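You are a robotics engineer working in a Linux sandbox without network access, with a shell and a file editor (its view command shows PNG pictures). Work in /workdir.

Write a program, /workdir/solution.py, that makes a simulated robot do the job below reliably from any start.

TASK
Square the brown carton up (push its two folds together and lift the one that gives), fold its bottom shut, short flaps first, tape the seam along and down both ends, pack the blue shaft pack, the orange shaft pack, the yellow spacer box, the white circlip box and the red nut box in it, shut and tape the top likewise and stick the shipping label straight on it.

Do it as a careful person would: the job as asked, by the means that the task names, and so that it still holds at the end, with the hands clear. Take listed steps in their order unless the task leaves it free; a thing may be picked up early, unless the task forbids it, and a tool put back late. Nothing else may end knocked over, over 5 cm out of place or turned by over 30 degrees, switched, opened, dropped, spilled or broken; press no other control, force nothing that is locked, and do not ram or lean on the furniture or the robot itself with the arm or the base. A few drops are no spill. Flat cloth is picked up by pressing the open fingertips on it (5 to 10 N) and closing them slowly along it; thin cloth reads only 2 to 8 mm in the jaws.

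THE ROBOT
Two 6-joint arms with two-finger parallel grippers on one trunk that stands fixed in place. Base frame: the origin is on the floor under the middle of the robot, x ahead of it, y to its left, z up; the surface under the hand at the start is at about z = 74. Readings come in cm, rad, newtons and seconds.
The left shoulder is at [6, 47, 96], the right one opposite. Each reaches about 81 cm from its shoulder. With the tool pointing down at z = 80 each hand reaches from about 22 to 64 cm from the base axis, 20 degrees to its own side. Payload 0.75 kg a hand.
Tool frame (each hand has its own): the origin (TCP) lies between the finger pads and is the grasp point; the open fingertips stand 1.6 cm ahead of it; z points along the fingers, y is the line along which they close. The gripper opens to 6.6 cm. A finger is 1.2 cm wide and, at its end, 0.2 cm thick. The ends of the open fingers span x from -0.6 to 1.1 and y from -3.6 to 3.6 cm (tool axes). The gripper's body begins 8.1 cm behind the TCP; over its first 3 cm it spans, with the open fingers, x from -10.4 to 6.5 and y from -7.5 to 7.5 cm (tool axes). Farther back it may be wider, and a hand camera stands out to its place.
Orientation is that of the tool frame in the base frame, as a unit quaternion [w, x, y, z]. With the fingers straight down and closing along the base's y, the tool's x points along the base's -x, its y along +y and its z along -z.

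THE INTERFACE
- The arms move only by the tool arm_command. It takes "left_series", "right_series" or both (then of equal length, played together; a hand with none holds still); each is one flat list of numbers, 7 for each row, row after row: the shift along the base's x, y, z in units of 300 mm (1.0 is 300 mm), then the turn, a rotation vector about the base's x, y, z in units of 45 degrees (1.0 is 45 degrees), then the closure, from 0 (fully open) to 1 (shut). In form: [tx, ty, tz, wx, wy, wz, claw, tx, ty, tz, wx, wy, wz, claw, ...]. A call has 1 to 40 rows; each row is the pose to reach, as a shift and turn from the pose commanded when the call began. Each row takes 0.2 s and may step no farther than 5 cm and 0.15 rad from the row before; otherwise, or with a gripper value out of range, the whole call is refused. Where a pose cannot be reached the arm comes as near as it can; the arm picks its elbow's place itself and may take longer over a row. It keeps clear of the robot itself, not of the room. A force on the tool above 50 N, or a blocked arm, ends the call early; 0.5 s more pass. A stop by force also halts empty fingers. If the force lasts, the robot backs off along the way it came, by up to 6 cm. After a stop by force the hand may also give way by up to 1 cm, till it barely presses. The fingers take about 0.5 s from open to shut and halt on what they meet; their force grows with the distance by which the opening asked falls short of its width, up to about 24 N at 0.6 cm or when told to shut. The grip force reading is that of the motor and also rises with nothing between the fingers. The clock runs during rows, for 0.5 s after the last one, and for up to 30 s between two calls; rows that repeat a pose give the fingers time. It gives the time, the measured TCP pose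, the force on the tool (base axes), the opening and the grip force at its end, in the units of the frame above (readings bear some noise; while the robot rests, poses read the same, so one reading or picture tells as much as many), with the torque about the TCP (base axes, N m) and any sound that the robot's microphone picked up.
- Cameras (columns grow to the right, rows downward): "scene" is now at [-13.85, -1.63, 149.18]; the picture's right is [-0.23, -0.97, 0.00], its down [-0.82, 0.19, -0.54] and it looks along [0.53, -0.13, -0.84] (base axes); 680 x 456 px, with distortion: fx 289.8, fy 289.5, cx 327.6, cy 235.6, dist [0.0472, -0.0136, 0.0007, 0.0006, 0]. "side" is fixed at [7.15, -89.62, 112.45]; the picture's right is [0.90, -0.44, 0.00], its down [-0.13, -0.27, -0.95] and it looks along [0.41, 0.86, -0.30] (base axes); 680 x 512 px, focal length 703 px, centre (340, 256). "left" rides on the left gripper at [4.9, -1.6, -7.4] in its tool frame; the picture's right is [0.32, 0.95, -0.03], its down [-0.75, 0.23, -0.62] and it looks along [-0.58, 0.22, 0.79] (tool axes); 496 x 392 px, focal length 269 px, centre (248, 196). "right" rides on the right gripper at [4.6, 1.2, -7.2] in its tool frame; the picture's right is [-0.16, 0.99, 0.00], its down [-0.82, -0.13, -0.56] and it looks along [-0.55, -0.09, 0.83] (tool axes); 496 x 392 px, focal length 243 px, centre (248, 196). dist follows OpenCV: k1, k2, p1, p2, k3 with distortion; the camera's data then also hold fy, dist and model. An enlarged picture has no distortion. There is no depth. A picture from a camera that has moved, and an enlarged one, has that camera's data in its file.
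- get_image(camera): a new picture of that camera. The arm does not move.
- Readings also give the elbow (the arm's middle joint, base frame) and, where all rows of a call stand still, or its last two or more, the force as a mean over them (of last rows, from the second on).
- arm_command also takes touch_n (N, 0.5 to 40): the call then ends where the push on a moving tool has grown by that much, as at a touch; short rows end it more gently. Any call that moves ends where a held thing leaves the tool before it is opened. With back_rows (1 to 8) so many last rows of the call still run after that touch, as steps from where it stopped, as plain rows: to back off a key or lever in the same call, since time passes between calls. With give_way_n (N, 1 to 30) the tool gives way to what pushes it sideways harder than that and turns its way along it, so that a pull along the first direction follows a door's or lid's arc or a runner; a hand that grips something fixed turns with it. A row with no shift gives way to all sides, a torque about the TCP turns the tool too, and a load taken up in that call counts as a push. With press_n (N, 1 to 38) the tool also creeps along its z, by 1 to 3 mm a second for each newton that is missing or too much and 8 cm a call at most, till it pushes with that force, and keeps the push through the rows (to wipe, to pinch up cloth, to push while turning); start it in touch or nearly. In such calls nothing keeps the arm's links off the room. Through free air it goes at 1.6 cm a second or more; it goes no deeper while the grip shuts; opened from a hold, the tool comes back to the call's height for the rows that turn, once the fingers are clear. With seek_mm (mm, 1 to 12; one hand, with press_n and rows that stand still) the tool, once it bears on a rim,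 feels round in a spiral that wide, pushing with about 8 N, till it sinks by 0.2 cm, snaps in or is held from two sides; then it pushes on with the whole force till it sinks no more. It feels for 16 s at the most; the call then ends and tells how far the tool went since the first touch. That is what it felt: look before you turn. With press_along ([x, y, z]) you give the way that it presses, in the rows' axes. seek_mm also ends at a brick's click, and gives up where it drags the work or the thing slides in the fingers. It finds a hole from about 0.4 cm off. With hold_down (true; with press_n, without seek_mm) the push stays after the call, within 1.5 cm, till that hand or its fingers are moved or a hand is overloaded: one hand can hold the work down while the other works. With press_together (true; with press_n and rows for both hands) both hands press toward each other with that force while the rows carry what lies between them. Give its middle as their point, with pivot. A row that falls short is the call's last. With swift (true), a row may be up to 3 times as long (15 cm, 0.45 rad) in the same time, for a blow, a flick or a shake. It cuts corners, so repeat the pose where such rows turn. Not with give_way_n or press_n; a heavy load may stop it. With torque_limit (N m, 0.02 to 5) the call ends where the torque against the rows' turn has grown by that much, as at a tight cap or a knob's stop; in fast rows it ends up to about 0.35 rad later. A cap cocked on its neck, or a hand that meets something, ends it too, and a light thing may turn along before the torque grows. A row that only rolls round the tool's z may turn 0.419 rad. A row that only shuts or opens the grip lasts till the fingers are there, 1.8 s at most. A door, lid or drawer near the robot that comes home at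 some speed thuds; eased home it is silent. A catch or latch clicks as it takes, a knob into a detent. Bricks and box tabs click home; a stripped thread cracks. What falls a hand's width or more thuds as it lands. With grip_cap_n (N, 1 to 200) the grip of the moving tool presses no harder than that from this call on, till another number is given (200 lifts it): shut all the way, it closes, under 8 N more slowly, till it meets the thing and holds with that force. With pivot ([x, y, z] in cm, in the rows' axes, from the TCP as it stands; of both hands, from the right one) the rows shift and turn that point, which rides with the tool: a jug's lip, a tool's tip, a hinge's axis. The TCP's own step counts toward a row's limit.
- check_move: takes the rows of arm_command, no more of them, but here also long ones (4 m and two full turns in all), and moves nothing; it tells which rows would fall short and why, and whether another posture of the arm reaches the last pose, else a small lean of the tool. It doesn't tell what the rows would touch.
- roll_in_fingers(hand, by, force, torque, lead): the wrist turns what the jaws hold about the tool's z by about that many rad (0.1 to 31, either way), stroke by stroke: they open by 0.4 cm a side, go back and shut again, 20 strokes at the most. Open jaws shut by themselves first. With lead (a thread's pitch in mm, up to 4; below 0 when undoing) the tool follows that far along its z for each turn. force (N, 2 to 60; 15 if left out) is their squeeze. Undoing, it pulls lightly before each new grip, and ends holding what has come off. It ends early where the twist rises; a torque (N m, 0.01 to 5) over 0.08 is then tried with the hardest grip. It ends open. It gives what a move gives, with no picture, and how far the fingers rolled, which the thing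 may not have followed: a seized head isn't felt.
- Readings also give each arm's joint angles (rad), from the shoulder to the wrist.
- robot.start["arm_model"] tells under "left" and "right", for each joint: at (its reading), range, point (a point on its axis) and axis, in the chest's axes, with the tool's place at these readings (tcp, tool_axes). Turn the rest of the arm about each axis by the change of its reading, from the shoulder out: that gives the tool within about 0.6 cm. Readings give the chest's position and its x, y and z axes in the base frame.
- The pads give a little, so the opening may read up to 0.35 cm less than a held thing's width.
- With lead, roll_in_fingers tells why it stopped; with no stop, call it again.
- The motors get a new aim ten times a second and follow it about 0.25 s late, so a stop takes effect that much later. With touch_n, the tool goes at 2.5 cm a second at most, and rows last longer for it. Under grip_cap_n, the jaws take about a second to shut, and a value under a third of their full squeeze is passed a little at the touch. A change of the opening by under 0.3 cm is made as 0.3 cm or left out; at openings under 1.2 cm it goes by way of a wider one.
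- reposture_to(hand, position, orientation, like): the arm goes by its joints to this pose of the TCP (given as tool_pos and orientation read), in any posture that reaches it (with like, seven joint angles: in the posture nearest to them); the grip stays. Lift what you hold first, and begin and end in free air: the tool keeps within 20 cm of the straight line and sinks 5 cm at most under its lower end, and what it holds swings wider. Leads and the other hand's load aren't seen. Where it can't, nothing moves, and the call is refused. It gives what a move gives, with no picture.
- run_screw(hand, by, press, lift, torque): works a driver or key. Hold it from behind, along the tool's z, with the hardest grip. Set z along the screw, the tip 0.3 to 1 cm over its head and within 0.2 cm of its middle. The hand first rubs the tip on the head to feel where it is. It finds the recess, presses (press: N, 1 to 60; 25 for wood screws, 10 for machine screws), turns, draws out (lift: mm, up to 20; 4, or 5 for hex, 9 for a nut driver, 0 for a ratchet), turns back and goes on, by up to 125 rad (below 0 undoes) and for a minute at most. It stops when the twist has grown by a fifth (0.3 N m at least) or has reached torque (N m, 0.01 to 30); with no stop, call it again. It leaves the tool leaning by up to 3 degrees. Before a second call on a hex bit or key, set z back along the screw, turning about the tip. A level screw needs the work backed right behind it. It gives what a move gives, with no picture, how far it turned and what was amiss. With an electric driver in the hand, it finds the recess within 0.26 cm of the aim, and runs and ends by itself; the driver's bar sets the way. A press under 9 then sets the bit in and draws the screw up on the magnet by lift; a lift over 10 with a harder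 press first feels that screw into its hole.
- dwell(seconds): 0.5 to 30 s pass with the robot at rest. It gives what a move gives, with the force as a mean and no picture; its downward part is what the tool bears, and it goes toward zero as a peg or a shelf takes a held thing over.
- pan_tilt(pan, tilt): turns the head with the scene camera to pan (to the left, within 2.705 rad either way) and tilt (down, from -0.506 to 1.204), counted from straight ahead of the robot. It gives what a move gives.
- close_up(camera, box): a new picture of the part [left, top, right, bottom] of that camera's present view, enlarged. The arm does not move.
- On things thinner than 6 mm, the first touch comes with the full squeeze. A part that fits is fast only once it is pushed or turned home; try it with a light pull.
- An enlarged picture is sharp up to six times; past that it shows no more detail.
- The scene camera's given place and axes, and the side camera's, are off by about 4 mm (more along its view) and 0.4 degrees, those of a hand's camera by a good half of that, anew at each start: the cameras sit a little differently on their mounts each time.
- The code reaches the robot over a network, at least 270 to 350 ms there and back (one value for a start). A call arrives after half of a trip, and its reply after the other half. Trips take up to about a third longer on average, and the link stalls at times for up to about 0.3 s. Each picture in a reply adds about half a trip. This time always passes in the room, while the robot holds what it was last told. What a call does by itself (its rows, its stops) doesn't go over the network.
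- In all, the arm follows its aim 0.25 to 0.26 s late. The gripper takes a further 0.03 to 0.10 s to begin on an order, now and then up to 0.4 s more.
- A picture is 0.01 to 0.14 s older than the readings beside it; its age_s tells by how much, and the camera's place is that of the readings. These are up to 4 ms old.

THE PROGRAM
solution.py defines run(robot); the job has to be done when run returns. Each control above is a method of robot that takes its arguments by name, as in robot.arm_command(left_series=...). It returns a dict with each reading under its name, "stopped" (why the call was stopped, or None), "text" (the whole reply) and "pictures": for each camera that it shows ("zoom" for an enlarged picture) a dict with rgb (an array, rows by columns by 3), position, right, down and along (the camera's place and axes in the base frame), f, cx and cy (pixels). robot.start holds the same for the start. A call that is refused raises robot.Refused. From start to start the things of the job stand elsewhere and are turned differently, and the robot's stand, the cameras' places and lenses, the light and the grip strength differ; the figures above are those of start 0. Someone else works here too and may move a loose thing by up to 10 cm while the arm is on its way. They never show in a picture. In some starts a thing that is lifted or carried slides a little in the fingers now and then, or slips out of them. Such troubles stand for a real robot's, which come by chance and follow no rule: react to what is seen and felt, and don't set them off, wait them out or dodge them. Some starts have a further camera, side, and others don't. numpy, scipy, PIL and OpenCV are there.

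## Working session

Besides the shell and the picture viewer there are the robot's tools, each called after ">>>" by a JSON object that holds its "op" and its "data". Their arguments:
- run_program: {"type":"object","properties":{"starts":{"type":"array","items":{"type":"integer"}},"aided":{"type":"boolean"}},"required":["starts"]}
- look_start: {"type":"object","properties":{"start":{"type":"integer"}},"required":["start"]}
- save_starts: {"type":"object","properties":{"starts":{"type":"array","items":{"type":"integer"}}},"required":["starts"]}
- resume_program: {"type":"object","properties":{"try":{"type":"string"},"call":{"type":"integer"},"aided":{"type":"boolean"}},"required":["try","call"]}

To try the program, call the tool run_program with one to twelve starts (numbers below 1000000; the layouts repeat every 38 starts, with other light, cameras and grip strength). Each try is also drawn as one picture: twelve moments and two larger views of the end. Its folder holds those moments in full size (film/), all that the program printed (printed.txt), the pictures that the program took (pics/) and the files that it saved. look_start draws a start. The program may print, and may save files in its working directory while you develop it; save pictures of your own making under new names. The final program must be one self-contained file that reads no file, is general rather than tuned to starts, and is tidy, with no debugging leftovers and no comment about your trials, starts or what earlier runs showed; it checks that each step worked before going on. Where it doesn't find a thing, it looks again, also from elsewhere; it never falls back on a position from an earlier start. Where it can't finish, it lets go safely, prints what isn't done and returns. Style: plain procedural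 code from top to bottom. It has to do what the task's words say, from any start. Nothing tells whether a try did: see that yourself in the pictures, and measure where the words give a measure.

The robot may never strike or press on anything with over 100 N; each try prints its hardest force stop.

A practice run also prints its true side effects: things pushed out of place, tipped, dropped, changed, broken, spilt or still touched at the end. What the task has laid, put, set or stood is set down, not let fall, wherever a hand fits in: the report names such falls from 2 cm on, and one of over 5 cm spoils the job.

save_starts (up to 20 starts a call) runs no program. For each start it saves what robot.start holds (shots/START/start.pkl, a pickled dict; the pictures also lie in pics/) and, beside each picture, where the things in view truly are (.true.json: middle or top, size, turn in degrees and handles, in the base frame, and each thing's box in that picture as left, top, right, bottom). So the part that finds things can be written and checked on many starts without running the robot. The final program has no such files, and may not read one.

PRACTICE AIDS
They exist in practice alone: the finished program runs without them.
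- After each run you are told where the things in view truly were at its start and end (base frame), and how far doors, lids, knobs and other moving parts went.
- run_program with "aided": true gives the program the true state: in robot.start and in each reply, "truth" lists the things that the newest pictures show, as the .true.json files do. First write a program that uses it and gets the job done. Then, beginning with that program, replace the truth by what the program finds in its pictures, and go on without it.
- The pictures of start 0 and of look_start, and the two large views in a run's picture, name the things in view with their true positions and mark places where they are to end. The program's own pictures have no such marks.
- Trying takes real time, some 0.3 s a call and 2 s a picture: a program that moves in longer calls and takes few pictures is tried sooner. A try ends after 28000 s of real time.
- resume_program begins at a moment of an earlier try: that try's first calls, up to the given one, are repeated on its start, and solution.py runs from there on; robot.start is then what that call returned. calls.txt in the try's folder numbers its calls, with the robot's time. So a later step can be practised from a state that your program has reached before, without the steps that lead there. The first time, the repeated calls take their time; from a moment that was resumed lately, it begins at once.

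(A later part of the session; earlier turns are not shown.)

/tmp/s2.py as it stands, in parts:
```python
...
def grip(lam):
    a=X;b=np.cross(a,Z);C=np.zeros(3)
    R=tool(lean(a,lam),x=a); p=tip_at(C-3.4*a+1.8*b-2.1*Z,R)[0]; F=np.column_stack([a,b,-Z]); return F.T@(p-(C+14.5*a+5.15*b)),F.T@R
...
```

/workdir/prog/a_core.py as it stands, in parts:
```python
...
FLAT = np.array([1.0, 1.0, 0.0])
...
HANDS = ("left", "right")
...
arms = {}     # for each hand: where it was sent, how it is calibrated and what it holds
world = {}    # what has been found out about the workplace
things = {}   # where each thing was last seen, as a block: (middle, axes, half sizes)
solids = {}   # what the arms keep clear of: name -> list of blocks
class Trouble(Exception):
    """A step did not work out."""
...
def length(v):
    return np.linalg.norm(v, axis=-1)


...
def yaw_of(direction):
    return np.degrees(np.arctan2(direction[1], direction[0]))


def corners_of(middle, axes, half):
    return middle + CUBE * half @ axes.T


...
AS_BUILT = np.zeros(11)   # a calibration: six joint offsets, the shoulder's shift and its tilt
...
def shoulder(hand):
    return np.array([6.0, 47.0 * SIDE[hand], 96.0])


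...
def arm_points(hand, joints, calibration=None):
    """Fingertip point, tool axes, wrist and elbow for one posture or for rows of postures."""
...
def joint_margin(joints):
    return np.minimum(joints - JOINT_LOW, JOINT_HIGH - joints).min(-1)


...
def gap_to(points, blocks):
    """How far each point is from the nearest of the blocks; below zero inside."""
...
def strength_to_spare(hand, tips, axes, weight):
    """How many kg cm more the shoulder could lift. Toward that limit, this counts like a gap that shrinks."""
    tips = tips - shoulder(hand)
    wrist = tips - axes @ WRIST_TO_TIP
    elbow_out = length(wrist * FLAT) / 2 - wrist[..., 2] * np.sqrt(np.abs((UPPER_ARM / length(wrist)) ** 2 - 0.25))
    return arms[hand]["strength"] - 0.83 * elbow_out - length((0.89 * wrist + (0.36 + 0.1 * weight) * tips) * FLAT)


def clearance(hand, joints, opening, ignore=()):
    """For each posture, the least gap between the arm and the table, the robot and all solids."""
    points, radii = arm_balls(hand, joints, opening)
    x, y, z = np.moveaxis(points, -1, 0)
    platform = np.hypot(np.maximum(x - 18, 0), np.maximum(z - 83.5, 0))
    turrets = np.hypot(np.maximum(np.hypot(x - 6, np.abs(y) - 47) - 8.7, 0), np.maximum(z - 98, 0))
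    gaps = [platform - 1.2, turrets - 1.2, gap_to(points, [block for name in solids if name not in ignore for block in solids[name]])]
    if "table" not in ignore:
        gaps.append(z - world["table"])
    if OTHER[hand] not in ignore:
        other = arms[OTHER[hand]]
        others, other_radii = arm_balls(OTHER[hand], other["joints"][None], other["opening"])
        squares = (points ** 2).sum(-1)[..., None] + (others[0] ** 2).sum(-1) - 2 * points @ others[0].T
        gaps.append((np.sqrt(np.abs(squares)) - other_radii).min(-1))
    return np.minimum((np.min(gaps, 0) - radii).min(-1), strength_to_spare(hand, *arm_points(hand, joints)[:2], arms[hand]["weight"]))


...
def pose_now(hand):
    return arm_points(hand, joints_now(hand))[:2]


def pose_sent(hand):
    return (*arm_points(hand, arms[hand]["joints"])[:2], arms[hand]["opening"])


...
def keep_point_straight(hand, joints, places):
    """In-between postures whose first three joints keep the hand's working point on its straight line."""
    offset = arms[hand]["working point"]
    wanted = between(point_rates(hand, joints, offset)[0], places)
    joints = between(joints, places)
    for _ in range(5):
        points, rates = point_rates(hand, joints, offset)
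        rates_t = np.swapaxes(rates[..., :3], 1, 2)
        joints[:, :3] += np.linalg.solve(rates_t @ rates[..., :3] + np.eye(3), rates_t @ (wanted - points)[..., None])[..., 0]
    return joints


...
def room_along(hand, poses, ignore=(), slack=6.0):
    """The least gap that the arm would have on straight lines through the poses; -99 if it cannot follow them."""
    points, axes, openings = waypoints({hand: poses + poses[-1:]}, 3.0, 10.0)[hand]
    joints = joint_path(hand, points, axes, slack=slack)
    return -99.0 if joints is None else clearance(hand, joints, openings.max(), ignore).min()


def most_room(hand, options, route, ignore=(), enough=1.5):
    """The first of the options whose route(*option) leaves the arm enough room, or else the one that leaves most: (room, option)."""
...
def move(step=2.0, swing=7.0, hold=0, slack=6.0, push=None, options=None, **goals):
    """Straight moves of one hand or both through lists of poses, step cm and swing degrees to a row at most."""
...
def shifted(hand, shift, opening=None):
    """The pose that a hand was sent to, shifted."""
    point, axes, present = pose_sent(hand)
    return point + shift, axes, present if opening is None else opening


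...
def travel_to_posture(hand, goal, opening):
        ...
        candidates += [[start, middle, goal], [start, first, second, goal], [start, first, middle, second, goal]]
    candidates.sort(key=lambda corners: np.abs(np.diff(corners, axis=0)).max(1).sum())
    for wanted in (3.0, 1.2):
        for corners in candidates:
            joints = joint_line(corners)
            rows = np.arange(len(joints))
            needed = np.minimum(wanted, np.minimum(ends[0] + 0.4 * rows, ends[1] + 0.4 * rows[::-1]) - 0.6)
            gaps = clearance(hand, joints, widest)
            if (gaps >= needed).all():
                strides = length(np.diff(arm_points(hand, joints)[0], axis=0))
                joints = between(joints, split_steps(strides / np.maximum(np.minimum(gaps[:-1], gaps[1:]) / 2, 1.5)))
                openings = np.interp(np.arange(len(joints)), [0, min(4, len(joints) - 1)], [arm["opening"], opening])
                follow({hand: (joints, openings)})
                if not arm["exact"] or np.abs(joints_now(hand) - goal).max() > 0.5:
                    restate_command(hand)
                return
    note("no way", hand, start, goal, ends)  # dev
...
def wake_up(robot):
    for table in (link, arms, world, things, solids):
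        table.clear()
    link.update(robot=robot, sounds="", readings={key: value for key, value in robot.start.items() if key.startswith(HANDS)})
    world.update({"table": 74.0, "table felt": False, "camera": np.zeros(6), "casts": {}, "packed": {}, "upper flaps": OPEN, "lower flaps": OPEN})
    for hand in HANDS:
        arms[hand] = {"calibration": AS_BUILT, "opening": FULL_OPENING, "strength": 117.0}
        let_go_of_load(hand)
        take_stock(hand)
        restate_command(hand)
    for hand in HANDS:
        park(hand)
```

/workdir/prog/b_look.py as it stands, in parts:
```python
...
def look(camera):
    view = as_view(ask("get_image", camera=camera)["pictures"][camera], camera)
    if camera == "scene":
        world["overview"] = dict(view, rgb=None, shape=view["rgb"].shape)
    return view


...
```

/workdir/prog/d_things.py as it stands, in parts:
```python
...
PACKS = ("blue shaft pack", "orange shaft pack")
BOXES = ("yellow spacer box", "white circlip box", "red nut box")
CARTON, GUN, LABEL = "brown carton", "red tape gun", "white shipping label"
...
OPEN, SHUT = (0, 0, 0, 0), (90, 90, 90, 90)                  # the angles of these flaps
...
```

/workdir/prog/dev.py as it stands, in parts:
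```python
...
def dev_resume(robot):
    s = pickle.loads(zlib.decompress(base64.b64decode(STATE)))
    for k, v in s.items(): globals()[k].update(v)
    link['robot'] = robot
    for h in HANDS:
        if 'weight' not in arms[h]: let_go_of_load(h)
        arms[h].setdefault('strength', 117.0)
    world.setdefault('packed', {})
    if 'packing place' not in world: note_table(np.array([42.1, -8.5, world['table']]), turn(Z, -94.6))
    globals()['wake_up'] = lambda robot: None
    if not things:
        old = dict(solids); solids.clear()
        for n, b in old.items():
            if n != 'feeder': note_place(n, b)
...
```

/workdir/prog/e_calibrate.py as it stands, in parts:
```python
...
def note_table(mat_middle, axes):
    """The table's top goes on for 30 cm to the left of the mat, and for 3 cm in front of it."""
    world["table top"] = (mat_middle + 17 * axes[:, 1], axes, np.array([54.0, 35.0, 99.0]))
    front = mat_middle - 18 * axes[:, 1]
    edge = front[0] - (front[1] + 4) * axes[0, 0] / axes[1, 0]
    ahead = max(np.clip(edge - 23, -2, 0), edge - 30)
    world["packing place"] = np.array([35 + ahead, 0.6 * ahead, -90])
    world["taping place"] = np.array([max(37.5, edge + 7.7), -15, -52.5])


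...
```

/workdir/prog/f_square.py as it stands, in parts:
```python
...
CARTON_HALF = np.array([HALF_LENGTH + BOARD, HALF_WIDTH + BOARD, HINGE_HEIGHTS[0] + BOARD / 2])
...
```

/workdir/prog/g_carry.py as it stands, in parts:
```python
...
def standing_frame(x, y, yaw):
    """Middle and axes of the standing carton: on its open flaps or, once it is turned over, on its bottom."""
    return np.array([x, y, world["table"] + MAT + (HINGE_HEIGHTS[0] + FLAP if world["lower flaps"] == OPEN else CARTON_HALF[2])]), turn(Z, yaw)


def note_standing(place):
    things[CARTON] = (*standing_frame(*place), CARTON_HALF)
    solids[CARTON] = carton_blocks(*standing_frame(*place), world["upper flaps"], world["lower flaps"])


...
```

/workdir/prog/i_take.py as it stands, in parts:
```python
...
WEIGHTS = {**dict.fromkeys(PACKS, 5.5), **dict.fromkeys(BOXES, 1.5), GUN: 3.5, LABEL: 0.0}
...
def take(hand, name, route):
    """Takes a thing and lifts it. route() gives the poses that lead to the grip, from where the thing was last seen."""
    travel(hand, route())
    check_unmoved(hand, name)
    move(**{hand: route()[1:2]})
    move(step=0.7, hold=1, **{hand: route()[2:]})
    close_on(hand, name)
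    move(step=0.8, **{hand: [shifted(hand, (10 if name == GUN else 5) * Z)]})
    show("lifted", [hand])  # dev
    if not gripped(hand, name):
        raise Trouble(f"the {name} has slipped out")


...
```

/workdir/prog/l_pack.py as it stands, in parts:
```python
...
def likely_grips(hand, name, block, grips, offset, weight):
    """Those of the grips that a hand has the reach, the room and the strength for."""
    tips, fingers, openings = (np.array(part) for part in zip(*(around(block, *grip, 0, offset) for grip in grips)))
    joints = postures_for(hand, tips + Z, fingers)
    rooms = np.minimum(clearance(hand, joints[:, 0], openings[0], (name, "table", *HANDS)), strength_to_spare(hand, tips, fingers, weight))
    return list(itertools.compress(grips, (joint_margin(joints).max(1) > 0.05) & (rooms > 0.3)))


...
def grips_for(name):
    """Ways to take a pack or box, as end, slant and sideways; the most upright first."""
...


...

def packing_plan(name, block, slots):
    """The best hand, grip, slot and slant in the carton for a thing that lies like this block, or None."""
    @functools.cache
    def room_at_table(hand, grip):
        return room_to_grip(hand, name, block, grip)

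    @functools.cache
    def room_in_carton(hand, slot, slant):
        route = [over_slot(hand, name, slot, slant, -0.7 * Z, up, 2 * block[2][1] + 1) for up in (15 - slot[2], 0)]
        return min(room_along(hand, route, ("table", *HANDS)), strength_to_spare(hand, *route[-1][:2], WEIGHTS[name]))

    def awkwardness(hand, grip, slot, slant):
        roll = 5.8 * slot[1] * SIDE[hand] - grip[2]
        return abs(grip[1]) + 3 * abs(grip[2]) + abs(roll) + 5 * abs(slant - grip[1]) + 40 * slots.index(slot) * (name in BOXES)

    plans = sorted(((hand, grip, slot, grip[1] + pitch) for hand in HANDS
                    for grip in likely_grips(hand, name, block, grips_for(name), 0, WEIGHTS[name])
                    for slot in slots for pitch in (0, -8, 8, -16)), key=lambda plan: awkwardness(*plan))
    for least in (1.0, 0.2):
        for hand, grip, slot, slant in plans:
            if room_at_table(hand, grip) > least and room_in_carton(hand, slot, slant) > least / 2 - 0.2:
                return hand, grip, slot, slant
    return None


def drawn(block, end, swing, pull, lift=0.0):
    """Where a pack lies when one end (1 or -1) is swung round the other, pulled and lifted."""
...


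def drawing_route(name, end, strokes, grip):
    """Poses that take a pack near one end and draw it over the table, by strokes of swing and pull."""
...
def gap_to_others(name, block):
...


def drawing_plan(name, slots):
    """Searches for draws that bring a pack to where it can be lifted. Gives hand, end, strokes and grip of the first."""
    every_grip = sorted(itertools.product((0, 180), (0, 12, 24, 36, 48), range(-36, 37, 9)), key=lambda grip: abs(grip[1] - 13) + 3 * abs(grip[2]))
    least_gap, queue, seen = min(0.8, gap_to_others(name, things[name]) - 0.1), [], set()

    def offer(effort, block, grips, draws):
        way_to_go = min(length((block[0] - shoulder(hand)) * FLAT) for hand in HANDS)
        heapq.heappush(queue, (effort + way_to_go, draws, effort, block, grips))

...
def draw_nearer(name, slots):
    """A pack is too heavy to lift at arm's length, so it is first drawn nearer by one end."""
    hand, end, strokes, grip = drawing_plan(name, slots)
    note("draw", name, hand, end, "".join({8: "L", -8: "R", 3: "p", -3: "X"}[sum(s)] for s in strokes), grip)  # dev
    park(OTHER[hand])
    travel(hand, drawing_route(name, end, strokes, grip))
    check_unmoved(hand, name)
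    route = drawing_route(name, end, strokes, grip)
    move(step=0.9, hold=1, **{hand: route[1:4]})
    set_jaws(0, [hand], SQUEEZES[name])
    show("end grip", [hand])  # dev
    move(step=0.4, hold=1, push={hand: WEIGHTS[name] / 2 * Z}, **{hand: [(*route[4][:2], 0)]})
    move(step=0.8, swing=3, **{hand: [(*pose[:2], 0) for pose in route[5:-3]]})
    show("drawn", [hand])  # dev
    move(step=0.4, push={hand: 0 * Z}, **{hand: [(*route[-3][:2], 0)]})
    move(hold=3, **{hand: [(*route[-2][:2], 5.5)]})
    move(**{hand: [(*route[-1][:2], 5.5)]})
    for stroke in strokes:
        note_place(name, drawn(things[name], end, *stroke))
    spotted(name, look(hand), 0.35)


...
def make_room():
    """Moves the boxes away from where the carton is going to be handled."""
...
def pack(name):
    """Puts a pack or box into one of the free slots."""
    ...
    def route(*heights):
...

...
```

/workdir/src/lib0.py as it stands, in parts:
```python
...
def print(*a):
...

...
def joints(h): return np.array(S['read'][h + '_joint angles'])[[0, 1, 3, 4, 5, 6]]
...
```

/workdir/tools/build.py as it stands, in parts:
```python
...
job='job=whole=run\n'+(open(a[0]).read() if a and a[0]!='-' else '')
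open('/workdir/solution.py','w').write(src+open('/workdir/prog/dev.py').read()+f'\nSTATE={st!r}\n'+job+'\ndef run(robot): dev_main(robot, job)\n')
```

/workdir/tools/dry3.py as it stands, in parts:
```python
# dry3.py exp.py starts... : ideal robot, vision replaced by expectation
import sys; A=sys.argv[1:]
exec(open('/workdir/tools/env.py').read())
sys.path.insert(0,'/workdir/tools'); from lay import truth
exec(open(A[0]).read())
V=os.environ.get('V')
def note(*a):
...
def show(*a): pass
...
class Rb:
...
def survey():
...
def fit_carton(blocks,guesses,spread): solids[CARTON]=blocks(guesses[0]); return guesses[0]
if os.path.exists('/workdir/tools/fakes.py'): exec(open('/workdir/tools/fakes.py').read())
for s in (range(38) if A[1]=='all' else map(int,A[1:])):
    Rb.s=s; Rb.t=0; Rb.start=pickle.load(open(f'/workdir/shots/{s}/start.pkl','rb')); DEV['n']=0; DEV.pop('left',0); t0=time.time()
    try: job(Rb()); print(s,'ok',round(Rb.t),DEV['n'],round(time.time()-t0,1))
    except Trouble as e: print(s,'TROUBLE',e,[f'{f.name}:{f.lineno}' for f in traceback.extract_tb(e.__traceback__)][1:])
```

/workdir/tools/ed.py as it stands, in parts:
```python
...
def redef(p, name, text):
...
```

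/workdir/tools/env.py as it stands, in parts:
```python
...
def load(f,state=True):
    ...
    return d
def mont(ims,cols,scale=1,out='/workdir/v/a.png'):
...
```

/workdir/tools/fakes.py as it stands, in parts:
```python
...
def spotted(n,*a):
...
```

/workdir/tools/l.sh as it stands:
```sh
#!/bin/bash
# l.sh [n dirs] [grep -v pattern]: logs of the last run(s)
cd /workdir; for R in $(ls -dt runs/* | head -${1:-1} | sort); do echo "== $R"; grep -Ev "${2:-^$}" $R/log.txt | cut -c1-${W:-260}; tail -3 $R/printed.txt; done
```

>>> {"op": "resume_program", "data": {"try": "079_start2", "call": 313, "aided": true}}

```text
start 2: the program ran to its end; ended at 1003 s after 111 calls; force stops 0; side effects: none; picture: runs/081_start2/film.png
truly, at the start (base frame, cm): brown carton middle [39.2, -3.6, 73.5], turned -78.0 degrees; blue shaft pack middle [64.4, 8.8, 74.5], turned -94.0 degrees; brown carton inside top [34.9, -4.5, 81.7], turned -78.0 degrees; orange shaft pack middle [62.0, -21.5, 74.5], turned -94.0 degrees; yellow spacer box middle [35.0, 24.2, 75.1], turned -111.0 degrees; white circlip box middle [44.2, 35.8, 75.1], turned 123.0 degrees; red nut box middle [46.3, 18.8, 75.2], turned 29.0 degrees; shipping label middle [60.5, 33.8, 80.7], turned -114.0 degrees; brown carton front bottom flap middle [30.3, -5.5, 73.5], turned to 0.0 degrees (shut 90.0, open 0.0); brown carton left bottom flap middle [29.5, 0.0, 74.2], turned to 0.0 degrees (shut 90.0, open 0.0); brown carton left wall middle [38.1, 1.8, 74.2], turned to 2.0 degrees (shut 90.0, open 0.0); brown carton back bottom flap middle [33.6, -21.1, 74.5], turned to 0.0 degrees (shut 90.0, open 0.0); brown carton left top flap middle [46.6, 3.6, 74.2], turned to 0.0 degrees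 (shut 90.0, open 0.0); brown carton back wall middle [42.6, -19.2, 74.5], turned to 178.0 degrees (shut 90.0, open 0.0); brown carton front top flap middle [48.1, -1.7, 73.5], turned to 0.0 degrees (shut 90.0, open 0.0); label feeder middle [62.9, 32.7, 76.9], turned -114.0 degrees
truly, at the end (base frame, cm): brown carton middle [43.9, -0.1, 78.6], turned -91.0 degrees; blue shaft pack middle [38.2, 0.4, 75.5], turned -92.0 degrees; brown carton inside top [35.7, 0.0, 74.1], turned -91.0 degrees; orange shaft pack middle [62.0, -21.5, 74.5], turned -94.0 degrees; yellow spacer box middle [35.0, 24.2, 75.1], turned -111.0 degrees; white circlip box middle [44.2, 35.8, 75.1], turned 123.0 degrees; red nut box middle [46.3, 18.8, 75.2], turned 29.0 degrees; shipping label middle [60.6, 33.8, 80.7], turned -114.0 degrees; brown carton front top flap middle [44.6, -0.2, 87.7], turned to -9.7 degrees (shut 90.0, open 0.0); leaflet middle [81.0, -0.7, 86.4], turned -95.0 degrees; brown carton right wall middle [35.5, -13.5, 78.6], turned to 91.7 degrees (shut 90.0, open 0.0); brown carton right top flap middle [35.5, -14.5, 87.2], turned to -15.1 degrees (shut 90.0, open 0.0); red tape gun middle [51.9, -46.6, 76.0], turned 42.0 degrees; brown carton right bottom flap middle [35.7, -9.4, 73.9], turned to 89.8 degrees (shut 90.0, open 0.0); brown carton front bottom flap middle [39.8, -0.1, 73.5], turned to 90.1 degrees (shut 90.0, open 0.0); brown carton back bottom flap middle [31.6, 0.5, 73.5], turned to 90.1 degrees (shut 90.0, open 0.0)
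truly, parts that move: brown carton front bottom flap turns from 90 (shut) to 0 (open) degrees: 0 at the start, 0 to 90.2 on the way, 90.1 at the end; brown carton left bottom flap turns from 90 (shut) to 0 (open) degrees: 0 at the start, 0 to 90 on the way, 89.8 at the end; brown carton left wall turns from 90 (shut) to 0 (open) degrees: 2 at the start, 2 to 91.7 on the way, 91.7 at the end; brown carton back bottom flap turns from 90 (shut) to 0 (open) degrees: 0 at the start, 0 to 90.3 on the way, 90.1 at the end; brown carton left top flap turns from 90 (shut) to 0 (open) degrees: 0 at the start, -14.9 to 0 on the way, -14.9 at the end; brown carton back wall turns from 90 (shut) to 0 (open) degrees: 178 at the start, 88.3 to 178 on the way, 88.3 at the end; brown carton front top flap turns from 90 (shut) to 0 (open) degrees: 0 at the start, -9.8 to 0.1 on the way, -9.7 at the end; brown carton back top flap turns from 90 (shut) to 0 (open) degrees: 0.3 at the start, -9.5 to 0.6 on the way, -9.5 at the end
Trouble in packing the blue shaft pack: stopped in row 7 (left hand): the arm was blocked; the commanded pose is now the measured one.
Trouble in packing the orange shaft pack: the right arm does not reach.
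```

```bash
cd /workdir && W=200 tools/l.sh 1 '^[0-9]+  carton|spotted'
```

```text
== runs/081_start2
314 carton fit [ 36.04   0.02 -91.36  88.14 -15.   -14.86  -7.78 -14.86] 0.94 0.94
315 search 216 2
315 draw blue shaft pack left -1 LpLpL (0 12 18)
319 end grip l p [65.62 18.47 74.5 ] dp [0.03 0.01 0.09] dR [0.1 0.1 0.1] F [-20.1   8.9   3.5] w 3.4
321 drawn l p [55.72 23.41 75.64] dp [0.17 0.13 0.04] dR [-0.3 -0.3  0.3] F [14.1 -5.5 -6.9] w 2.96
325 search 259 3
325 draw blue shaft pack left 1 RR (0 48 18)
329 end grip l p [63.14  3.3  74.55] dp [-0.06 -0.02 -0.19] dR [0.1 0.4 0.2] F [1.6 0.6 2.1] w 3.5
331 drawn l p [56.65  2.14 75.29] dp [-0.32  0.06 -0.65] dR [0.2 0.6 0.1] F [ 12.8  -8.3 -13.4] w 3.04
335 search 127 2
335 draw blue shaft pack left 1 LLXR (0 48 9)
339 end grip l p [57.36  2.   74.38] dp [ 0.01 -0.11 -0.07] dR [0.2 0.  0.1] F [-3.   2.7  2.8] w 3.19
341 drawn l p [59.2   5.32 75.39] dp [-0.29 -0.12 -0.28] dR [ 0.   0.3 -0.1] F [ 13.4  -8.6 -10.1] w 3.0
345 search 77 1
345 draw blue shaft pack left 1 LLLXX (0 48 18)
349 end grip l p [59.89  5.27 74.66] dp [ 0.13  0.02 -0.08] dR [0.1 0.2 0.4] F [-10.8   7.8   6.3] w 3.44
351 drawn l p [64.47 14.33 75.53] dp [-0.09  0.12 -0.41] dR [0.3 0.5 0.2] F [  9.1  -5.9 -13.7] w 2.94
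355 plan blue shaft pack (left (0 16 13) (0 2.30 -4.50) 24)
360 grip blue shaft pack l p [58.32 23.06 74.77] dp [ 0.35 -0.32  0.47] dR [-0.3 -0.7  0. ] F [-4.6  1.1  7.3] w 3.27
361 ! (stopped in row 7 (left hand): the arm was blocked; the commanded pose is now the measured one)
361 TROUBLE stopped in row 7 (left hand): the arm was blocked; the commanded pose is now the measured one (pack:1884 take:1443 move:445 follow:356)
361 CKPT trouble t 870.70 cpu 6.53
376 carton fit [ 36.04   0.02 -91.39  88.14 -15.   -14.88  -8.21 -14.83] 0.94 0.94
377 search 7 1
377 draw blue shaft pack left -1 L (180 0 -27)
381 end grip l p [50.8  32.64 74.55] dp [ 0.13 -0.05 -0.02] dR [-0.2 -0.1 -0.3] F [-9.3  4.2  5. ] w 3.65
383 drawn l p [48.25 30.59 75.58] dp [-0.08 -0.   -0.18] dR [0.1 0.2 0.1] F [-7.6  6.  -1.5] w 3.27
387 plan blue shaft pack (left (0 24 13) (0 2.30 -4.50) 24)
393 grip blue shaft pack l p [55.95 23.46 74.37] dp [ 0.19  0.02 -0.01] dR [-0.1 -0.2  0.4] F [-9.6  6.   3.2] w 3.31
394 lifted l p [55.75 23.54 79.11] dp [ 0.    0.11 -0.27] dR [0.1 0.4 0.2] F [  2.5  -0.6 -14.2] w 2.96
396 in hand blue shaft pack [ 0.29  0.03 -0.31  6.36  0.98 -0.19] 0.97 0.61 (off [ 0.05 -0.14 -0.15])
397 carton fit [ 36.04   0.05 -91.41  88.3  -15.   -15.06  -8.17 -14.62] 0.85 0.76
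399 down l p [38.18  0.08 75.74] dp [-0.12  0.18 -0.22] dR [0.5 0.2 0. ] F [-1.8  0.4  0.7] w 2.96
400 inside ((blue [-0.15  2.2  -2.83] -92.00 12))
404 inside ((blue [-0.06  2.4  -3.03] -92.00 0))
405 CKPT packing the orange shaft pack t 969.20 cpu 8.28
406 carton fit [ 35.95  -0.14 -91.02  88.27 -15.   -14.92  -8.21 -14.84] 0.94 0.94
407 search 7 1
407 draw orange shaft pack right -1 LLLL (180 48 -9)
409 UNREACHABLE right now [ 0.22  0.91  1.16  1.08  0.94 -1.98] worst 14 16 [ 63.15 -10.03  74.45] [ 0.36  1.22  0.75  1.02  0.87 -1.78] [ 0.36  1.22  0.75 -2.12 -0.86  1.36] first [ 0.22  0.91  1.16 
409 TROUBLE the right arm does not reach (pack:1876 draw_nearer:1808 move:444)
409 CKPT trouble t 975.80 cpu 9.02
421 carton fit [ 35.96  -0.15 -91.01  88.24 -15.   -14.93  -8.22 -14.87] 0.94 0.94
422 search 7 1
422 draw orange shaft pack right -1 LLLL (180 48 -9)
424 UNREACHABLE right now [ 0.22  0.91  1.16  1.08  0.94 -1.98] worst 14 16 [ 63.14 -10.    74.45] [ 0.36  1.22  0.75  1.02  0.87 -1.78] [ 0.36  1.22  0.75 -2.12 -0.86  1.36] first [ 0.22  0.91  1.16 
424 TROUBLE the right arm does not reach (pack:1876 draw_nearer:1808 move:444)
424 CKPT trouble t 1002.60 cpu 9.90
424 CRASH Trouble the right arm does not reach (job:2143 run:2041 dev_trouble:2133 run:2037 pack:1876 draw_nearer:1808 move:444)
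424 CKPT end t 1002.60 cpu 9.90
Trouble in packing the blue shaft pack: stopped in row 7 (left hand): the arm was blocked; the commanded pose is now the measured one.
Trouble in packing the orange shaft pack: the right arm does not reach.
```

```bash
cd /workdir; pgrep -af dry3; cut -c1-200 /tmp/all.txt | sed 's/ shaft pack//; s/ spacer box\| circlip box\| nut box//' | head -230
```

```text
(no output)
```

```bash
cd /workdir && grep UNREACH runs/081_start2/log.txt | head -1; cat > /tmp/a.py <<'EOF'
exec(open('/workdir/tools/env.py').read())
load('runs/081_start2/state_361.pkl',False); s=pickle.load(open('runs/081_start2/state_361.pkl','rb')); arms.update(s['arms'])
np.set_printoptions(precision=3)
for l in open('runs/081_start2/joints.txt'):
    n,h,row,j,F,stop,ex,holds=json.loads(l)
    if (357<=n<=364 or 392<=n<=396 or n in(331,351)) and h=='left':
        t,a,w,e=arm_points(h,np.array(j)); print(n,np.array(row[6:12]).round(2),'aim-meas',(np.array(row[:6])-j)[:3],np.array(F),round(117-strength_to_spare(h,t,a,5.5)),stop)
EOF
python3 /tmp/a.py; grep spotted runs/081_start2/log.txt | sed -n 7,14p | cut -c1-150
```

```text
409 UNREACHABLE right now [ 0.22  0.91  1.16  1.08  0.94 -1.98] worst 14 16 [ 63.15 -10.03  74.45] [ 0.36  1.22  0.75  1.02  0.87 -1.78] [ 0.36  1.22  0.75 -2.12 -0.86  1.36] first [ 0.22  0.91  1.16  1.08  0.94 -1.98] last [ 0.36  1.22  0.75  1.02  0.87 -1.78]
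331 [ 0.58  1.05  1.12  1.22  0.57 -2.09] aim-meas [ 0.002 -0.068 -0.005] [ 12.8  -8.3 -13.4] 133 False
351 [ 0.49  0.95  1.36  2.01  0.18 -2.59] aim-meas [-0.003 -0.064  0.003] [  9.1  -5.9 -13.7] 128 False
358 [ 0.48  0.71  1.47 -0.21  0.64 -0.36] aim-meas [-0.005 -0.005 -0.013] [-9.4  4.7  2.6] 114 False
359 [ 0.48  0.81  1.4  -0.22  0.6  -0.36] aim-meas [-0.008  0.002 -0.006] [-15.5   4.6   9.2] 118 False
360 [ 0.48  0.81  1.4  -0.22  0.6  -0.36] aim-meas [-0.006 -0.002 -0.005] [-4.6  1.1  7.3] 118 False
361 [ 0.48  0.72  1.39 -0.2   0.71 -0.38] aim-meas [-0.    -0.134 -0.016] [ 0.7 -0.5 -3.5] 116 True
363 [ 0.47  0.78  1.39 -0.19  0.71 -0.39] aim-meas [ 0.    -0.039 -0.009] [-0.5  0.2 -5.1] 116 False
392 [ 0.49  0.72  1.63 -0.31  0.35 -0.15] aim-meas [-0.002 -0.005 -0.011] [-9.1  5.7  4. ] 111 False
393 [ 0.49  0.72  1.63 -0.31  0.35 -0.15] aim-meas [-0.002 -0.007 -0.009] [-9.6  6.   3.2] 111 False
394 [ 0.49  0.61  1.63 -0.25  0.46 -0.21] aim-meas [-0.001 -0.071 -0.015] [  2.5  -0.6 -14.2] 109 False
395 [ 0.97  0.46  1.31  0.02  0.92 -0.73] aim-meas [ 0.    -0.02  -0.005] [ 1.7 -2.  -3. ] 110 False
345 spotted blue shaft pack left 1.00 0.64 [57.09 15.19 74.55] -76.00 err [-0.15 -1.16 -0.27] 1.00
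347 spotted blue shaft pack left 1.00 0.69 [57.12 15.47 74.55] -75.90 err [-0.12 -0.88 -0.27] 1.10
355 spotted blue shaft pack left 1.00 0.64 [57.17 23.17 74.55] -48.60 err [-0.67 -0.18 -0.07] 2.40
357 spotted blue shaft pack left 1.00 0.83 [57.73 23.44 74.55] -51.70 err [-0.12  0.09 -0.07] -0.70
377 spotted blue shaft pack scene 1.00 0.86 [56.8  24.35 74.55] -52.60 err [ 0.06 -0.1  -0.07] -0.60
379 spotted blue shaft pack left 1.00 0.78 [56.82 24.42 74.55] -52.30 err [ 0.08 -0.03 -0.07] -0.30
387 spotted blue shaft pack left 1.00 0.78 [55.7  23.47 74.55] -44.70 err [ 0.06  0.02 -0.07] -0.70
390 spotted blue shaft pack left 1.00 0.82 [55.47 23.53 74.55] -44.90 err [-0.17  0.08 -0.07] -0.90
```

```bash
cd /workdir && cat > /tmp/a.py <<'EOF'
exec(open('/workdir/tools/env.py').read())
import glob,collections
arms.update(left={'calibration':AS_BUILT,'strength':0},right={'calibration':AS_BUILT,'strength':0})
D=collections.defaultdict(list)
for f in sorted(glob.glob('/workdir/runs/0[6-8]*/joints.txt')):
    prev={}
    for l in open(f):
        n,h,row,j,F,stop,ex,*holds=json.loads(l); p=prev.get(h); prev[h]=row
        if len(row)>21 and (np.abs(row[18:21]).max()>0): continue
        if abs(row[13])>0.99 and not stop and ex and not any(holds) and p and abs(p[7]-row[7])>0.06:
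            t,a,w,e=arm_points(h,np.array(j)); D[f.split('/')[-2].split('_')[1],h,row[13]<0].append((-strength_to_spare(h,t,a,0),(j[1]-row[1])*1000))
for k in sorted(D):
    if k[2]:
        d=np.array(D[k]); d=d[d[:,0]>50]; e=np.array(D[k[0],k[1],False]); e=e[e[:,0]>50]
        if len(d): r=d[:,1]/d[:,0]; print(k[:2],len(d),'rise %.3f +- %.3f'%(np.median(r),np.median(abs(r-np.median(r)))),'max',d[d[:,1].argmax()],'fall %.3f'%np.median(e[:,1]/e[:,0]))
d=np.array(D['start2','left',True]+D['start2','right',True]); print(np.polyfit(*d[d[:,0]>20].T,1), d[np.argsort(d[:,0])][::4].round().T)
EOF
python3 /tmp/a.py
```

```text
Traceback (most recent call last):
  File "/tmp/a.py", line 10, in <module>
    if abs(row[13])>0.99 and not stop and ex and not any(holds) and p and abs(p[7]-row[7])>0.06:
           ~~~^^^^
IndexError: list index out of range
```

```bash
cd /workdir && sed -i 's/if len(row)>21 and (np.abs/if len(row)<22 or (np.abs/' /tmp/a.py && python3 /tmp/a.py; cut -c1-200 /tmp/all.txt | sed 's/ shaft pack//; s/ spacer box\| circlip box\| nut box//' | grep -v aside | head -150
```

```text
('start15', 'left') 23 rise 0.621 +- 0.027 max [86.01 54.27] fall 0.015
('start15', 'right') 17 rise 0.650 +- 0.030 max [90.66 56.25] fall 0.033
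('start2', 'left') 37 rise 0.593 +- 0.024 max [82.82 50.48] fall 0.033
('start2', 'right') 9 rise 0.643 +- 0.032 max [77.23 46.76] fall 0.013
('start20', 'left') 23 rise 0.620 +- 0.022 max [88.56 52.58] fall 0.044
('start20', 'right') 16 rise 0.616 +- 0.032 max [77.49 49.76] fall 0.025
('start21', 'left') 15 rise 0.561 +- 0.031 max [95.08 57.54] fall 0.058
('start21', 'right') 11 rise 0.615 +- 0.039 max [83.01 51.18] fall 0.022
('start23', 'left') 10 rise 0.669 +- 0.038 max [81.74 52.76] fall 0.043
('start23', 'right') 4 rise 0.577 +- 0.048 max [92.15 45.73] fall 0.027
('start27', 'left') 11 rise 0.591 +- 0.016 max [90.69 52.04] fall 0.052
('start27', 'right') 9 rise 0.623 +- 0.029 max [77.95 55.58] fall 0.031
('start3', 'left') 8 rise 0.634 +- 0.057 max [61.35 52.99] fall 0.055
('start3', 'right') 7 rise 0.652 +- 0.032 max [71.98 53.22] fall 0.023
('start4', 'left') 5 rise 0.596 +- 0.034 max [73.95 55.55] fall 0.048
('start4', 'right') 9 rise 0.616 +- 0.075 max [73.32 45.14] fall 0.004
[ 0.39 14.34] [[20. 20. 20. 20. 20. 20. 20. 37. 49. 55. 59. 60. 61. 63. 67. 68. 77. 80. 83. 87.]
 [14. 20. 21. 20. 21. 23. 27. 29. 29. 36. 35. 39. 37. 43. 39. 40. 47. 47. 50. 46.]]
```

```bash
cd /workdir && kill 10850; python3 - <<'EOF'
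import sys; sys.path.insert(0,'/workdir/tools'); from ed import *
sub('a','(0.36 + 0.1 * weight)','(0.36 + 0.136 * weight)','"strength": 117.0','"strength": 126.0',
'''    """How many kg cm more the shoulder could lift. Toward that limit, this counts like a gap that shrinks."""''','''    """How many kg cm more the shoulder could raise."""''',
'''    return np.minimum((np.min(gaps, 0) - radii).min(-1), strength_to_spare(hand, *arm_points(hand, joints)[:2], arms[hand]["weight"]))
''','''    return (np.min(gaps, 0) - radii).min(-1)


def strength_along(hand, joints):
    """The least strength that the shoulder has to spare wherever it rises on a way. Its friction helps it to hold and to lower far more."""
    rising = joints[1:][np.diff(joints[:, 1]) < -0.002]
    return strength_to_spare(hand, *arm_points(hand, rising)[:2], arms[hand]["weight"]).min(initial=99)
''',
'''    return -99.0 if joints is None else clearance(hand, joints, openings.max(), ignore).min()''',
'''    return -99.0 if joints is None else np.minimum(clearance(hand, joints, openings.max(), ignore), 12 * joint_margin(joints) - 0.5).min()''',
'''"""The least gap that the arm would have on straight lines through the poses; -99 if it cannot follow them."""''',
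'''"""The least gap that the arm would have, to things or to its joints' ends, on straight lines through the poses; -99 if it cannot follow them."""''',
'''            if (gaps >= needed).all():''','''            if (gaps >= needed).all() and (not arm["weight"] or strength_along(hand, joints) > 3 * wanted - 9):''')
sub('/workdir/prog/dev.py',"arms[h].setdefault('strength', 117.0)","arms[h]['strength'] = 126.0 if arms[h].get('strength', 117) == 117 else arms[h]['strength']")
sub('i','''    move(step=0.8, **{hand: [shifted(hand, (10 if name == GUN else 5) * Z)]})
''','''    move(step=0.5, hold=2, **{hand: [shifted(hand, 2 * Z)]})
    show("trial", [hand]); note("strength", strength_to_spare(hand, *pose_now(hand), WEIGHTS[name]), arms[hand]["strength"])  # dev
    if pose_now(hand)[0][2] < pose_sent(hand)[0][2] - 1.2:
        arms[hand]["strength"] -= 6 + min(strength_to_spare(hand, *pose_now(hand), WEIGHTS[name]), 6)
        move(step=0.5, **{hand: [shifted(hand, -2 * Z)]})
        raise Trouble(f"the {name} is too heavy at this reach")
    move(step=0.8, **{hand: [shifted(hand, (8 if name == GUN else 3) * Z)]})
''')
sub('l','''        return min(room_along(hand, route, ("table", *HANDS)), strength_to_spare(hand, *route[-1][:2], WEIGHTS[name]))''','''        return room_along(hand, route, ("table", *HANDS))''',
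'def packing_plan(name, block, slots):','def packing_plan(name, block, slots, reserve=0.0):',
'grips_for(name), 0, WEIGHTS[name])','grips_for(name), 0, WEIGHTS[name] + 0.4 * reserve)',
'for least in (1.0, 0.2):','for least in (1.0, 0.2 + 0.7 * reserve):',
'(joint_margin(joints).max(1) > 0.05)','(joint_margin(joints).max(1) > 0.08)')
redef('l','drawing_plan','''
def trips(before, after, end):
    """Whether the end of a pack that lies on the table would be pushed against the mat's edge."""
    gaps = [gap_to(middle - end * half[0] * axes[:, 0], [world["mat"]]) for middle, axes, half in (before, after)]
    return gaps[0] > -2 and gaps[1] < min(gaps[0], 2)


def drawing_plan(name, slots):
    """Searches for draws that bring a pack to where it can be lifted. Gives hand, end, strokes and grip of the first."""
    every_grip = sorted(itertools.product((0, 180), (0, 12, 24, 36, 48), range(-36, 37, 9)), key=lambda grip: abs(grip[1] - 13) + 3 * abs(grip[2]))
    first_gap, queue, seen = gap_to_others(name, things[name]) - 0.1, [], set()

    def offer(effort, block, grips, draws):
        way_to_go = min(length((block[0] - shoulder(hand)) * FLAT) for hand in HANDS)
        heapq.heappush(queue, (effort + way_to_go, draws, effort, block, grips))

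    def offer_new_draws(effort, block, draws):
        for hand, end in itertools.product(HANDS, (1, -1)):
            offer(effort + 8, block, every_grip, draws + [(hand, end, ())])

    @functools.cache
    def best_grip(hand, end, strokes):
        return most_room(hand, every_grip, lambda *grip: drawing_route(name, end, strokes, grip), (name, "table", *HANDS), 1.0)

    offer_new_draws(0, things[name], [])
    while queue and len(seen) < 9000:
        _, draws, effort, block, grips = heapq.heappop(queue)
        hand, end, strokes = draws[-1]
        state = (hand, end, not strokes, *np.round(block[0] / 2), round(yaw_of(block[1][:, 0]) / 8))
        if state in seen or gap_to_others(name, block) < (1.6 if draws[1:] else min(0.8, first_gap)):
            continue
        seen.add(state)
        grips = likely_grips(hand, name, block, grips, end * (block[2][0] - 2), 0)
        if not grips or (draws[1:] and best_grip(*draws[0])[0] < 0):
            continue
        for swing, pull in ((8, 0), (-8, 0), (0, 3), (0, -3)):
            after = drawn(block, end, swing, pull)
            if pull >= 0 or not trips(block, after, end):
                offer(effort + 1 + 2 * (pull < 0), after, grips, draws[:-1] + [(hand, end, (*strokes, (swing, pull)))])
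        if strokes:
            offer_new_draws(effort + abs(grips[0][2]) / 6, block, draws)
            if packing_plan(name, block, slots, 1.0) and best_grip(*draws[0])[0] >= 0:
                note("search", len(seen), len(draws))  # dev
                return *draws[0], best_grip(*draws[0])[1]
    raise Trouble(f"the {name} is out of reach")
''')
sub('l','''    spotted(name, look(hand), 0.35)
''','''    note("expected", things[name][0], yaw_of(things[name][1][:, 0]))  # dev
    spotted(name, look(hand), 0.35)
''','''    for _ in range(5):
        plan = packing''','''    for _ in range(7):
        plan = packing''')
sub('e','''    world["table top"] =''','''    world["mat"] = (mat_middle, axes, np.array([24.0, 15.0, 99.0]))
    world["table top"] =''')
sub('/workdir/prog/dev.py',"if 'packing place' not in world","if 'mat' not in world")
EOF
cat > tools/dryall.sh <<'EOF'
#!/bin/bash
# dryall.sh exp.py [starts]: two processes; output sorted in /tmp/all.txt
cd /workdir; E=$1; shift; S=${@:-$(seq 0 37)}; export OMP_NUM_THREADS=1 OPENBLAS_NUM_THREADS=1; rm -f /tmp/dry_*.txt
echo $S | tr ' ' '\n' | xargs -P2 -I{} sh -c "timeout ${T:-200} python3 -u tools/dry3.py $E {} > /tmp/dry_{}.txt 2>&1"
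for s in $S; do echo "[$s] $(sed 's/ shaft pack//; s/ spacer box\| circlip box\| nut box//; s/.run:[0-9]*., //g; s/.dev_trouble:[0-9]*., //; s/^ *//' /tmp/dry_$s.txt | tr '\n' ';')"; done > /tmp/all.txt
EOF
chmod +x tools/dryall.sh
cat > /tmp/p.py <<'EOF'
def note(*a):
    if a[0]=='draw': print(a[1][0],a[2][0],a[3],a[4],a[5][2])
    if a[0]=='plan': print(a[1][0].upper(),a[2][0][0])
    if a[0]=='aside': print('as',a[1][0])
def job(robot):
    wake_up(robot); survey(); make_room(); world['lower flaps']=SHUT; world['upper flaps']=(-13,-15,-9,-15); note_standing(world['packing place']+[0.7,0,0])
    for h in HANDS: arms[h]['strength']=float(os.environ.get('S',126))
    for n in PACKS+BOXES: pack(n)
EOF
time T=60 tools/dryall.sh /tmp/p.py; cut -c1-260 /tmp/all.txt
```

```text
[0] 0 ok 311 116 5.8;
[1] 
[2] 2 ok 382 145 23.4;
[3] 3 TROUBLE the orange is out of reach ['job:8', 'pack:246', 'draw_nearer:171', 'drawing_plan:166'];
[4] 4 TROUBLE no hand can bring the white to the carton ['job:8', 'pack:250'];
[5] 5 ok 354 139 4.7;
[6] 6 TROUBLE the orange is out of reach ['job:8', 'pack:246', 'draw_nearer:171', 'drawing_plan:166'];
[7] 7 ok 284 107 4.8;
[8] 8 TROUBLE no hand can bring the yellow to the carton ['job:8', 'pack:250'];
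[9] 9 ok 307 117 23.3;
[10] 10 TROUBLE no hand can bring the red to the carton ['job:8', 'pack:250'];
[11] 11 TROUBLE no hand can bring the red to the carton ['job:8', 'pack:250'];
[12] 12 ok 305 115 3.4;
[13] 13 ok 326 126 3.7;
[14] 14 ok 263 97 2.4;
[15] 15 TROUBLE the blue is out of reach ['job:8', 'pack:246', 'draw_nearer:171', 'drawing_plan:166'];
[16] 16 ok 295 115 2.9;
[17] 17 ok 346 129 4.2;
[18] 18 TROUBLE the blue is out of reach ['job:8', 'pack:246', 'draw_nearer:171', 'drawing_plan:166'];
[19] 19 TROUBLE the red is in the carton's way ['job:6', 'make_room:233'];
[20] 20 ok 291 111 11.0;
[21] 21 TROUBLE the blue is out of reach ['job:8', 'pack:246', 'draw_nearer:171', 'drawing_plan:166'];
[22] 22 ok 339 132 23.8;
[23] 23 ok 300 115 3.3;
[24] 24 TROUBLE no hand can bring the yellow to the carton ['job:8', 'pack:250'];
[25] 25 TROUBLE the orange is out of reach ['job:8', 'pack:246', 'draw_nearer:171', 'drawing_plan:166'];
[26] 26 TROUBLE the orange is out of reach ['job:8', 'pack:246', 'draw_nearer:171', 'drawing_plan:166'];
[27] 27 ok 335 121 3.9;
[28] 28 ok 278 100 4.2;
[29] 29 ok 328 129 5.9;
[30] 30 ok 281 99 3.3;
[31] 31 TROUBLE no hand can bring the white to the carton ['job:8', 'pack:250'];
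[32] 
[33] 33 ok 359 139 8.6;
[34] 34 ok 334 125 3.9;
[35] 35 TROUBLE the red is in the carton's way ['job:6', 'make_room:233'];
[36] 36 TROUBLE the white is in the carton's way ['job:6', 'make_room:233'];
[37] 37 TROUBLE no hand can bring the yellow to the carton ['job:8', 'pack:250'];
real	3m2.638s
user	5m14.712s
sys	0m15.185s
```

```bash
cd /workdir && python3 - <<'EOF'
s=open('tools/dry3.py').read()
s=s.replace("exec(open(A[0]).read())\n","").replace("for s in (range(38)","exec(open(A[0]).read())\nfor s in (range(38)")
s=s.replace("except Trouble as e: print(","except Trouble as e: snap(); print(")
open('tools/dry3.py','w').write(s)
open('tools/fakes.py','a').write('''
def snap(extra=()):
    k=4; im=np.full((290,400,3),255,np.uint8)
    def px(p): return np.int32(np.c_[(55-p[:,1])*k,(86-p[:,0])*k])
    def poly(b,c,t=-1):
        h=cv2.convexHull(px(corners_of(*b))); cv2.fillConvexPoly(im,h,c) if t<0 else cv2.polylines(im,[h],True,c,1)
    col={'blue':(0,80,255),'orange':(255,140,0),'yellow':(220,200,0),'white':(150,150,150),'red':(230,0,0),'brown':(200,160,110)}
    poly(world['table top'],(232,232,240)); poly(world['mat'],(200,230,200))
    for n in things:
        for b in solids.get(n,[]): poly(b,(40,40,40) if n==LABEL else col[n.split()[0]],1 if b[2][2]<0.1 else -1)
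    for P in ('packing place','taping place'): poly((*standing_frame(*world[P]),CARTON_HALF),(0,150,0),1)
    for b in extra: poly(b,(255,0,255),1)
    for h in HANDS: cv2.circle(im,px(shoulder(h)[None])[0].tolist(),int(58*k),(170,170,255),1)
    cv2.putText(im,str(Rb.s),(3,285),0,0.6,(0,0,0),2); cv2.rectangle(im,(0,0),(399,289),(0,0,0),1); np.save(f'/tmp/snap_{Rb.s}.npy',im)
''')
open('tools/snaps.py','w').write('''import sys; A=sys.argv[1:]
exec(open('/workdir/tools/env.py').read())
mont([np.load(f'/tmp/snap_{s}.npy') for s in A],4)
''')
EOF
T=30 tools/dryall.sh /tmp/p.py 3 6 15 18 21 25 26 4 8 10 11 19 24 31 35 36; cut -c1-160 /tmp/all.txt; python3 tools/snaps.py 3 6 15 18 21 25 26 4 8 10 11 19 24 31 35 36
```

```text
[3] as y;b r -1 LLLLLpL -36;B r;3 TROUBLE the orange is out of reach ['job:8', 'pack:246', 'draw_nearer:171', 'drawing_plan:166'];
[6] as r;B r;6 TROUBLE the orange is out of reach ['job:8', 'pack:246', 'draw_nearer:171', 'drawing_plan:166'];
[15] as r;15 TROUBLE the blue is out of reach ['job:8', 'pack:246', 'draw_nearer:171', 'drawing_plan:166'];
[18] as y;18 TROUBLE the blue is out of reach ['job:8', 'pack:246', 'draw_nearer:171', 'drawing_plan:166'];
[21] as y;21 TROUBLE the blue is out of reach ['job:8', 'pack:246', 'draw_nearer:171', 'drawing_plan:166'];
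[25] as w;b r 1 RRRppRppp 36;B r;25 TROUBLE the orange is out of reach ['job:8', 'pack:246', 'draw_nearer:171', 'drawing_plan:166'];
[26] as y;b r -1 LLLLLpLLp -36;B r;26 TROUBLE the orange is out of reach ['job:8', 'pack:246', 'draw_nearer:171', 'drawing_plan:166'];
[4] as y;as w;as r;b r -1 LLLL -9;B r;o r 1 RppRppppRp -27;O r;Y l;4 TROUBLE no hand can bring the white to the carton ['job:8', 'pack:250'];
[8] as y;as r;b r 1 ppppRpp 27;B r;o r -1 LLL 0;O r;8 TROUBLE no hand can bring the yellow to the carton ['job:8', 'pack:250'];
[10] as y;as w;as r;B r;o r 1 ppppp 0;O r;Y l;W l;10 TROUBLE no hand can bring the red to the carton ['job:8', 'pack:250'];
[11] as w;b r 1 ppR 0;B r;o r 1 pppppp 0;O r;Y l;W l;11 TROUBLE no hand can bring the red to the carton ['job:8', 'pack:250'];
[19] as y;as w;19 TROUBLE the red is in the carton's way ['job:6', 'make_room:233'];
[24] as y;as w;as r;b r 1 pppp -27;B r;O r;24 TROUBLE no hand can bring the yellow to the carton ['job:8', 'pack:250'];
[31] as y;B r;o r 1 ppRpppRp -9;O r;Y l;31 TROUBLE no hand can bring the white to the carton ['job:8', 'pack:250'];
[35] as w;35 TROUBLE the red is in the carton's way ['job:6', 'make_room:233'];
[36] as y;as r;36 TROUBLE the white is in the carton's way ['job:6', 'make_room:233'];
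```

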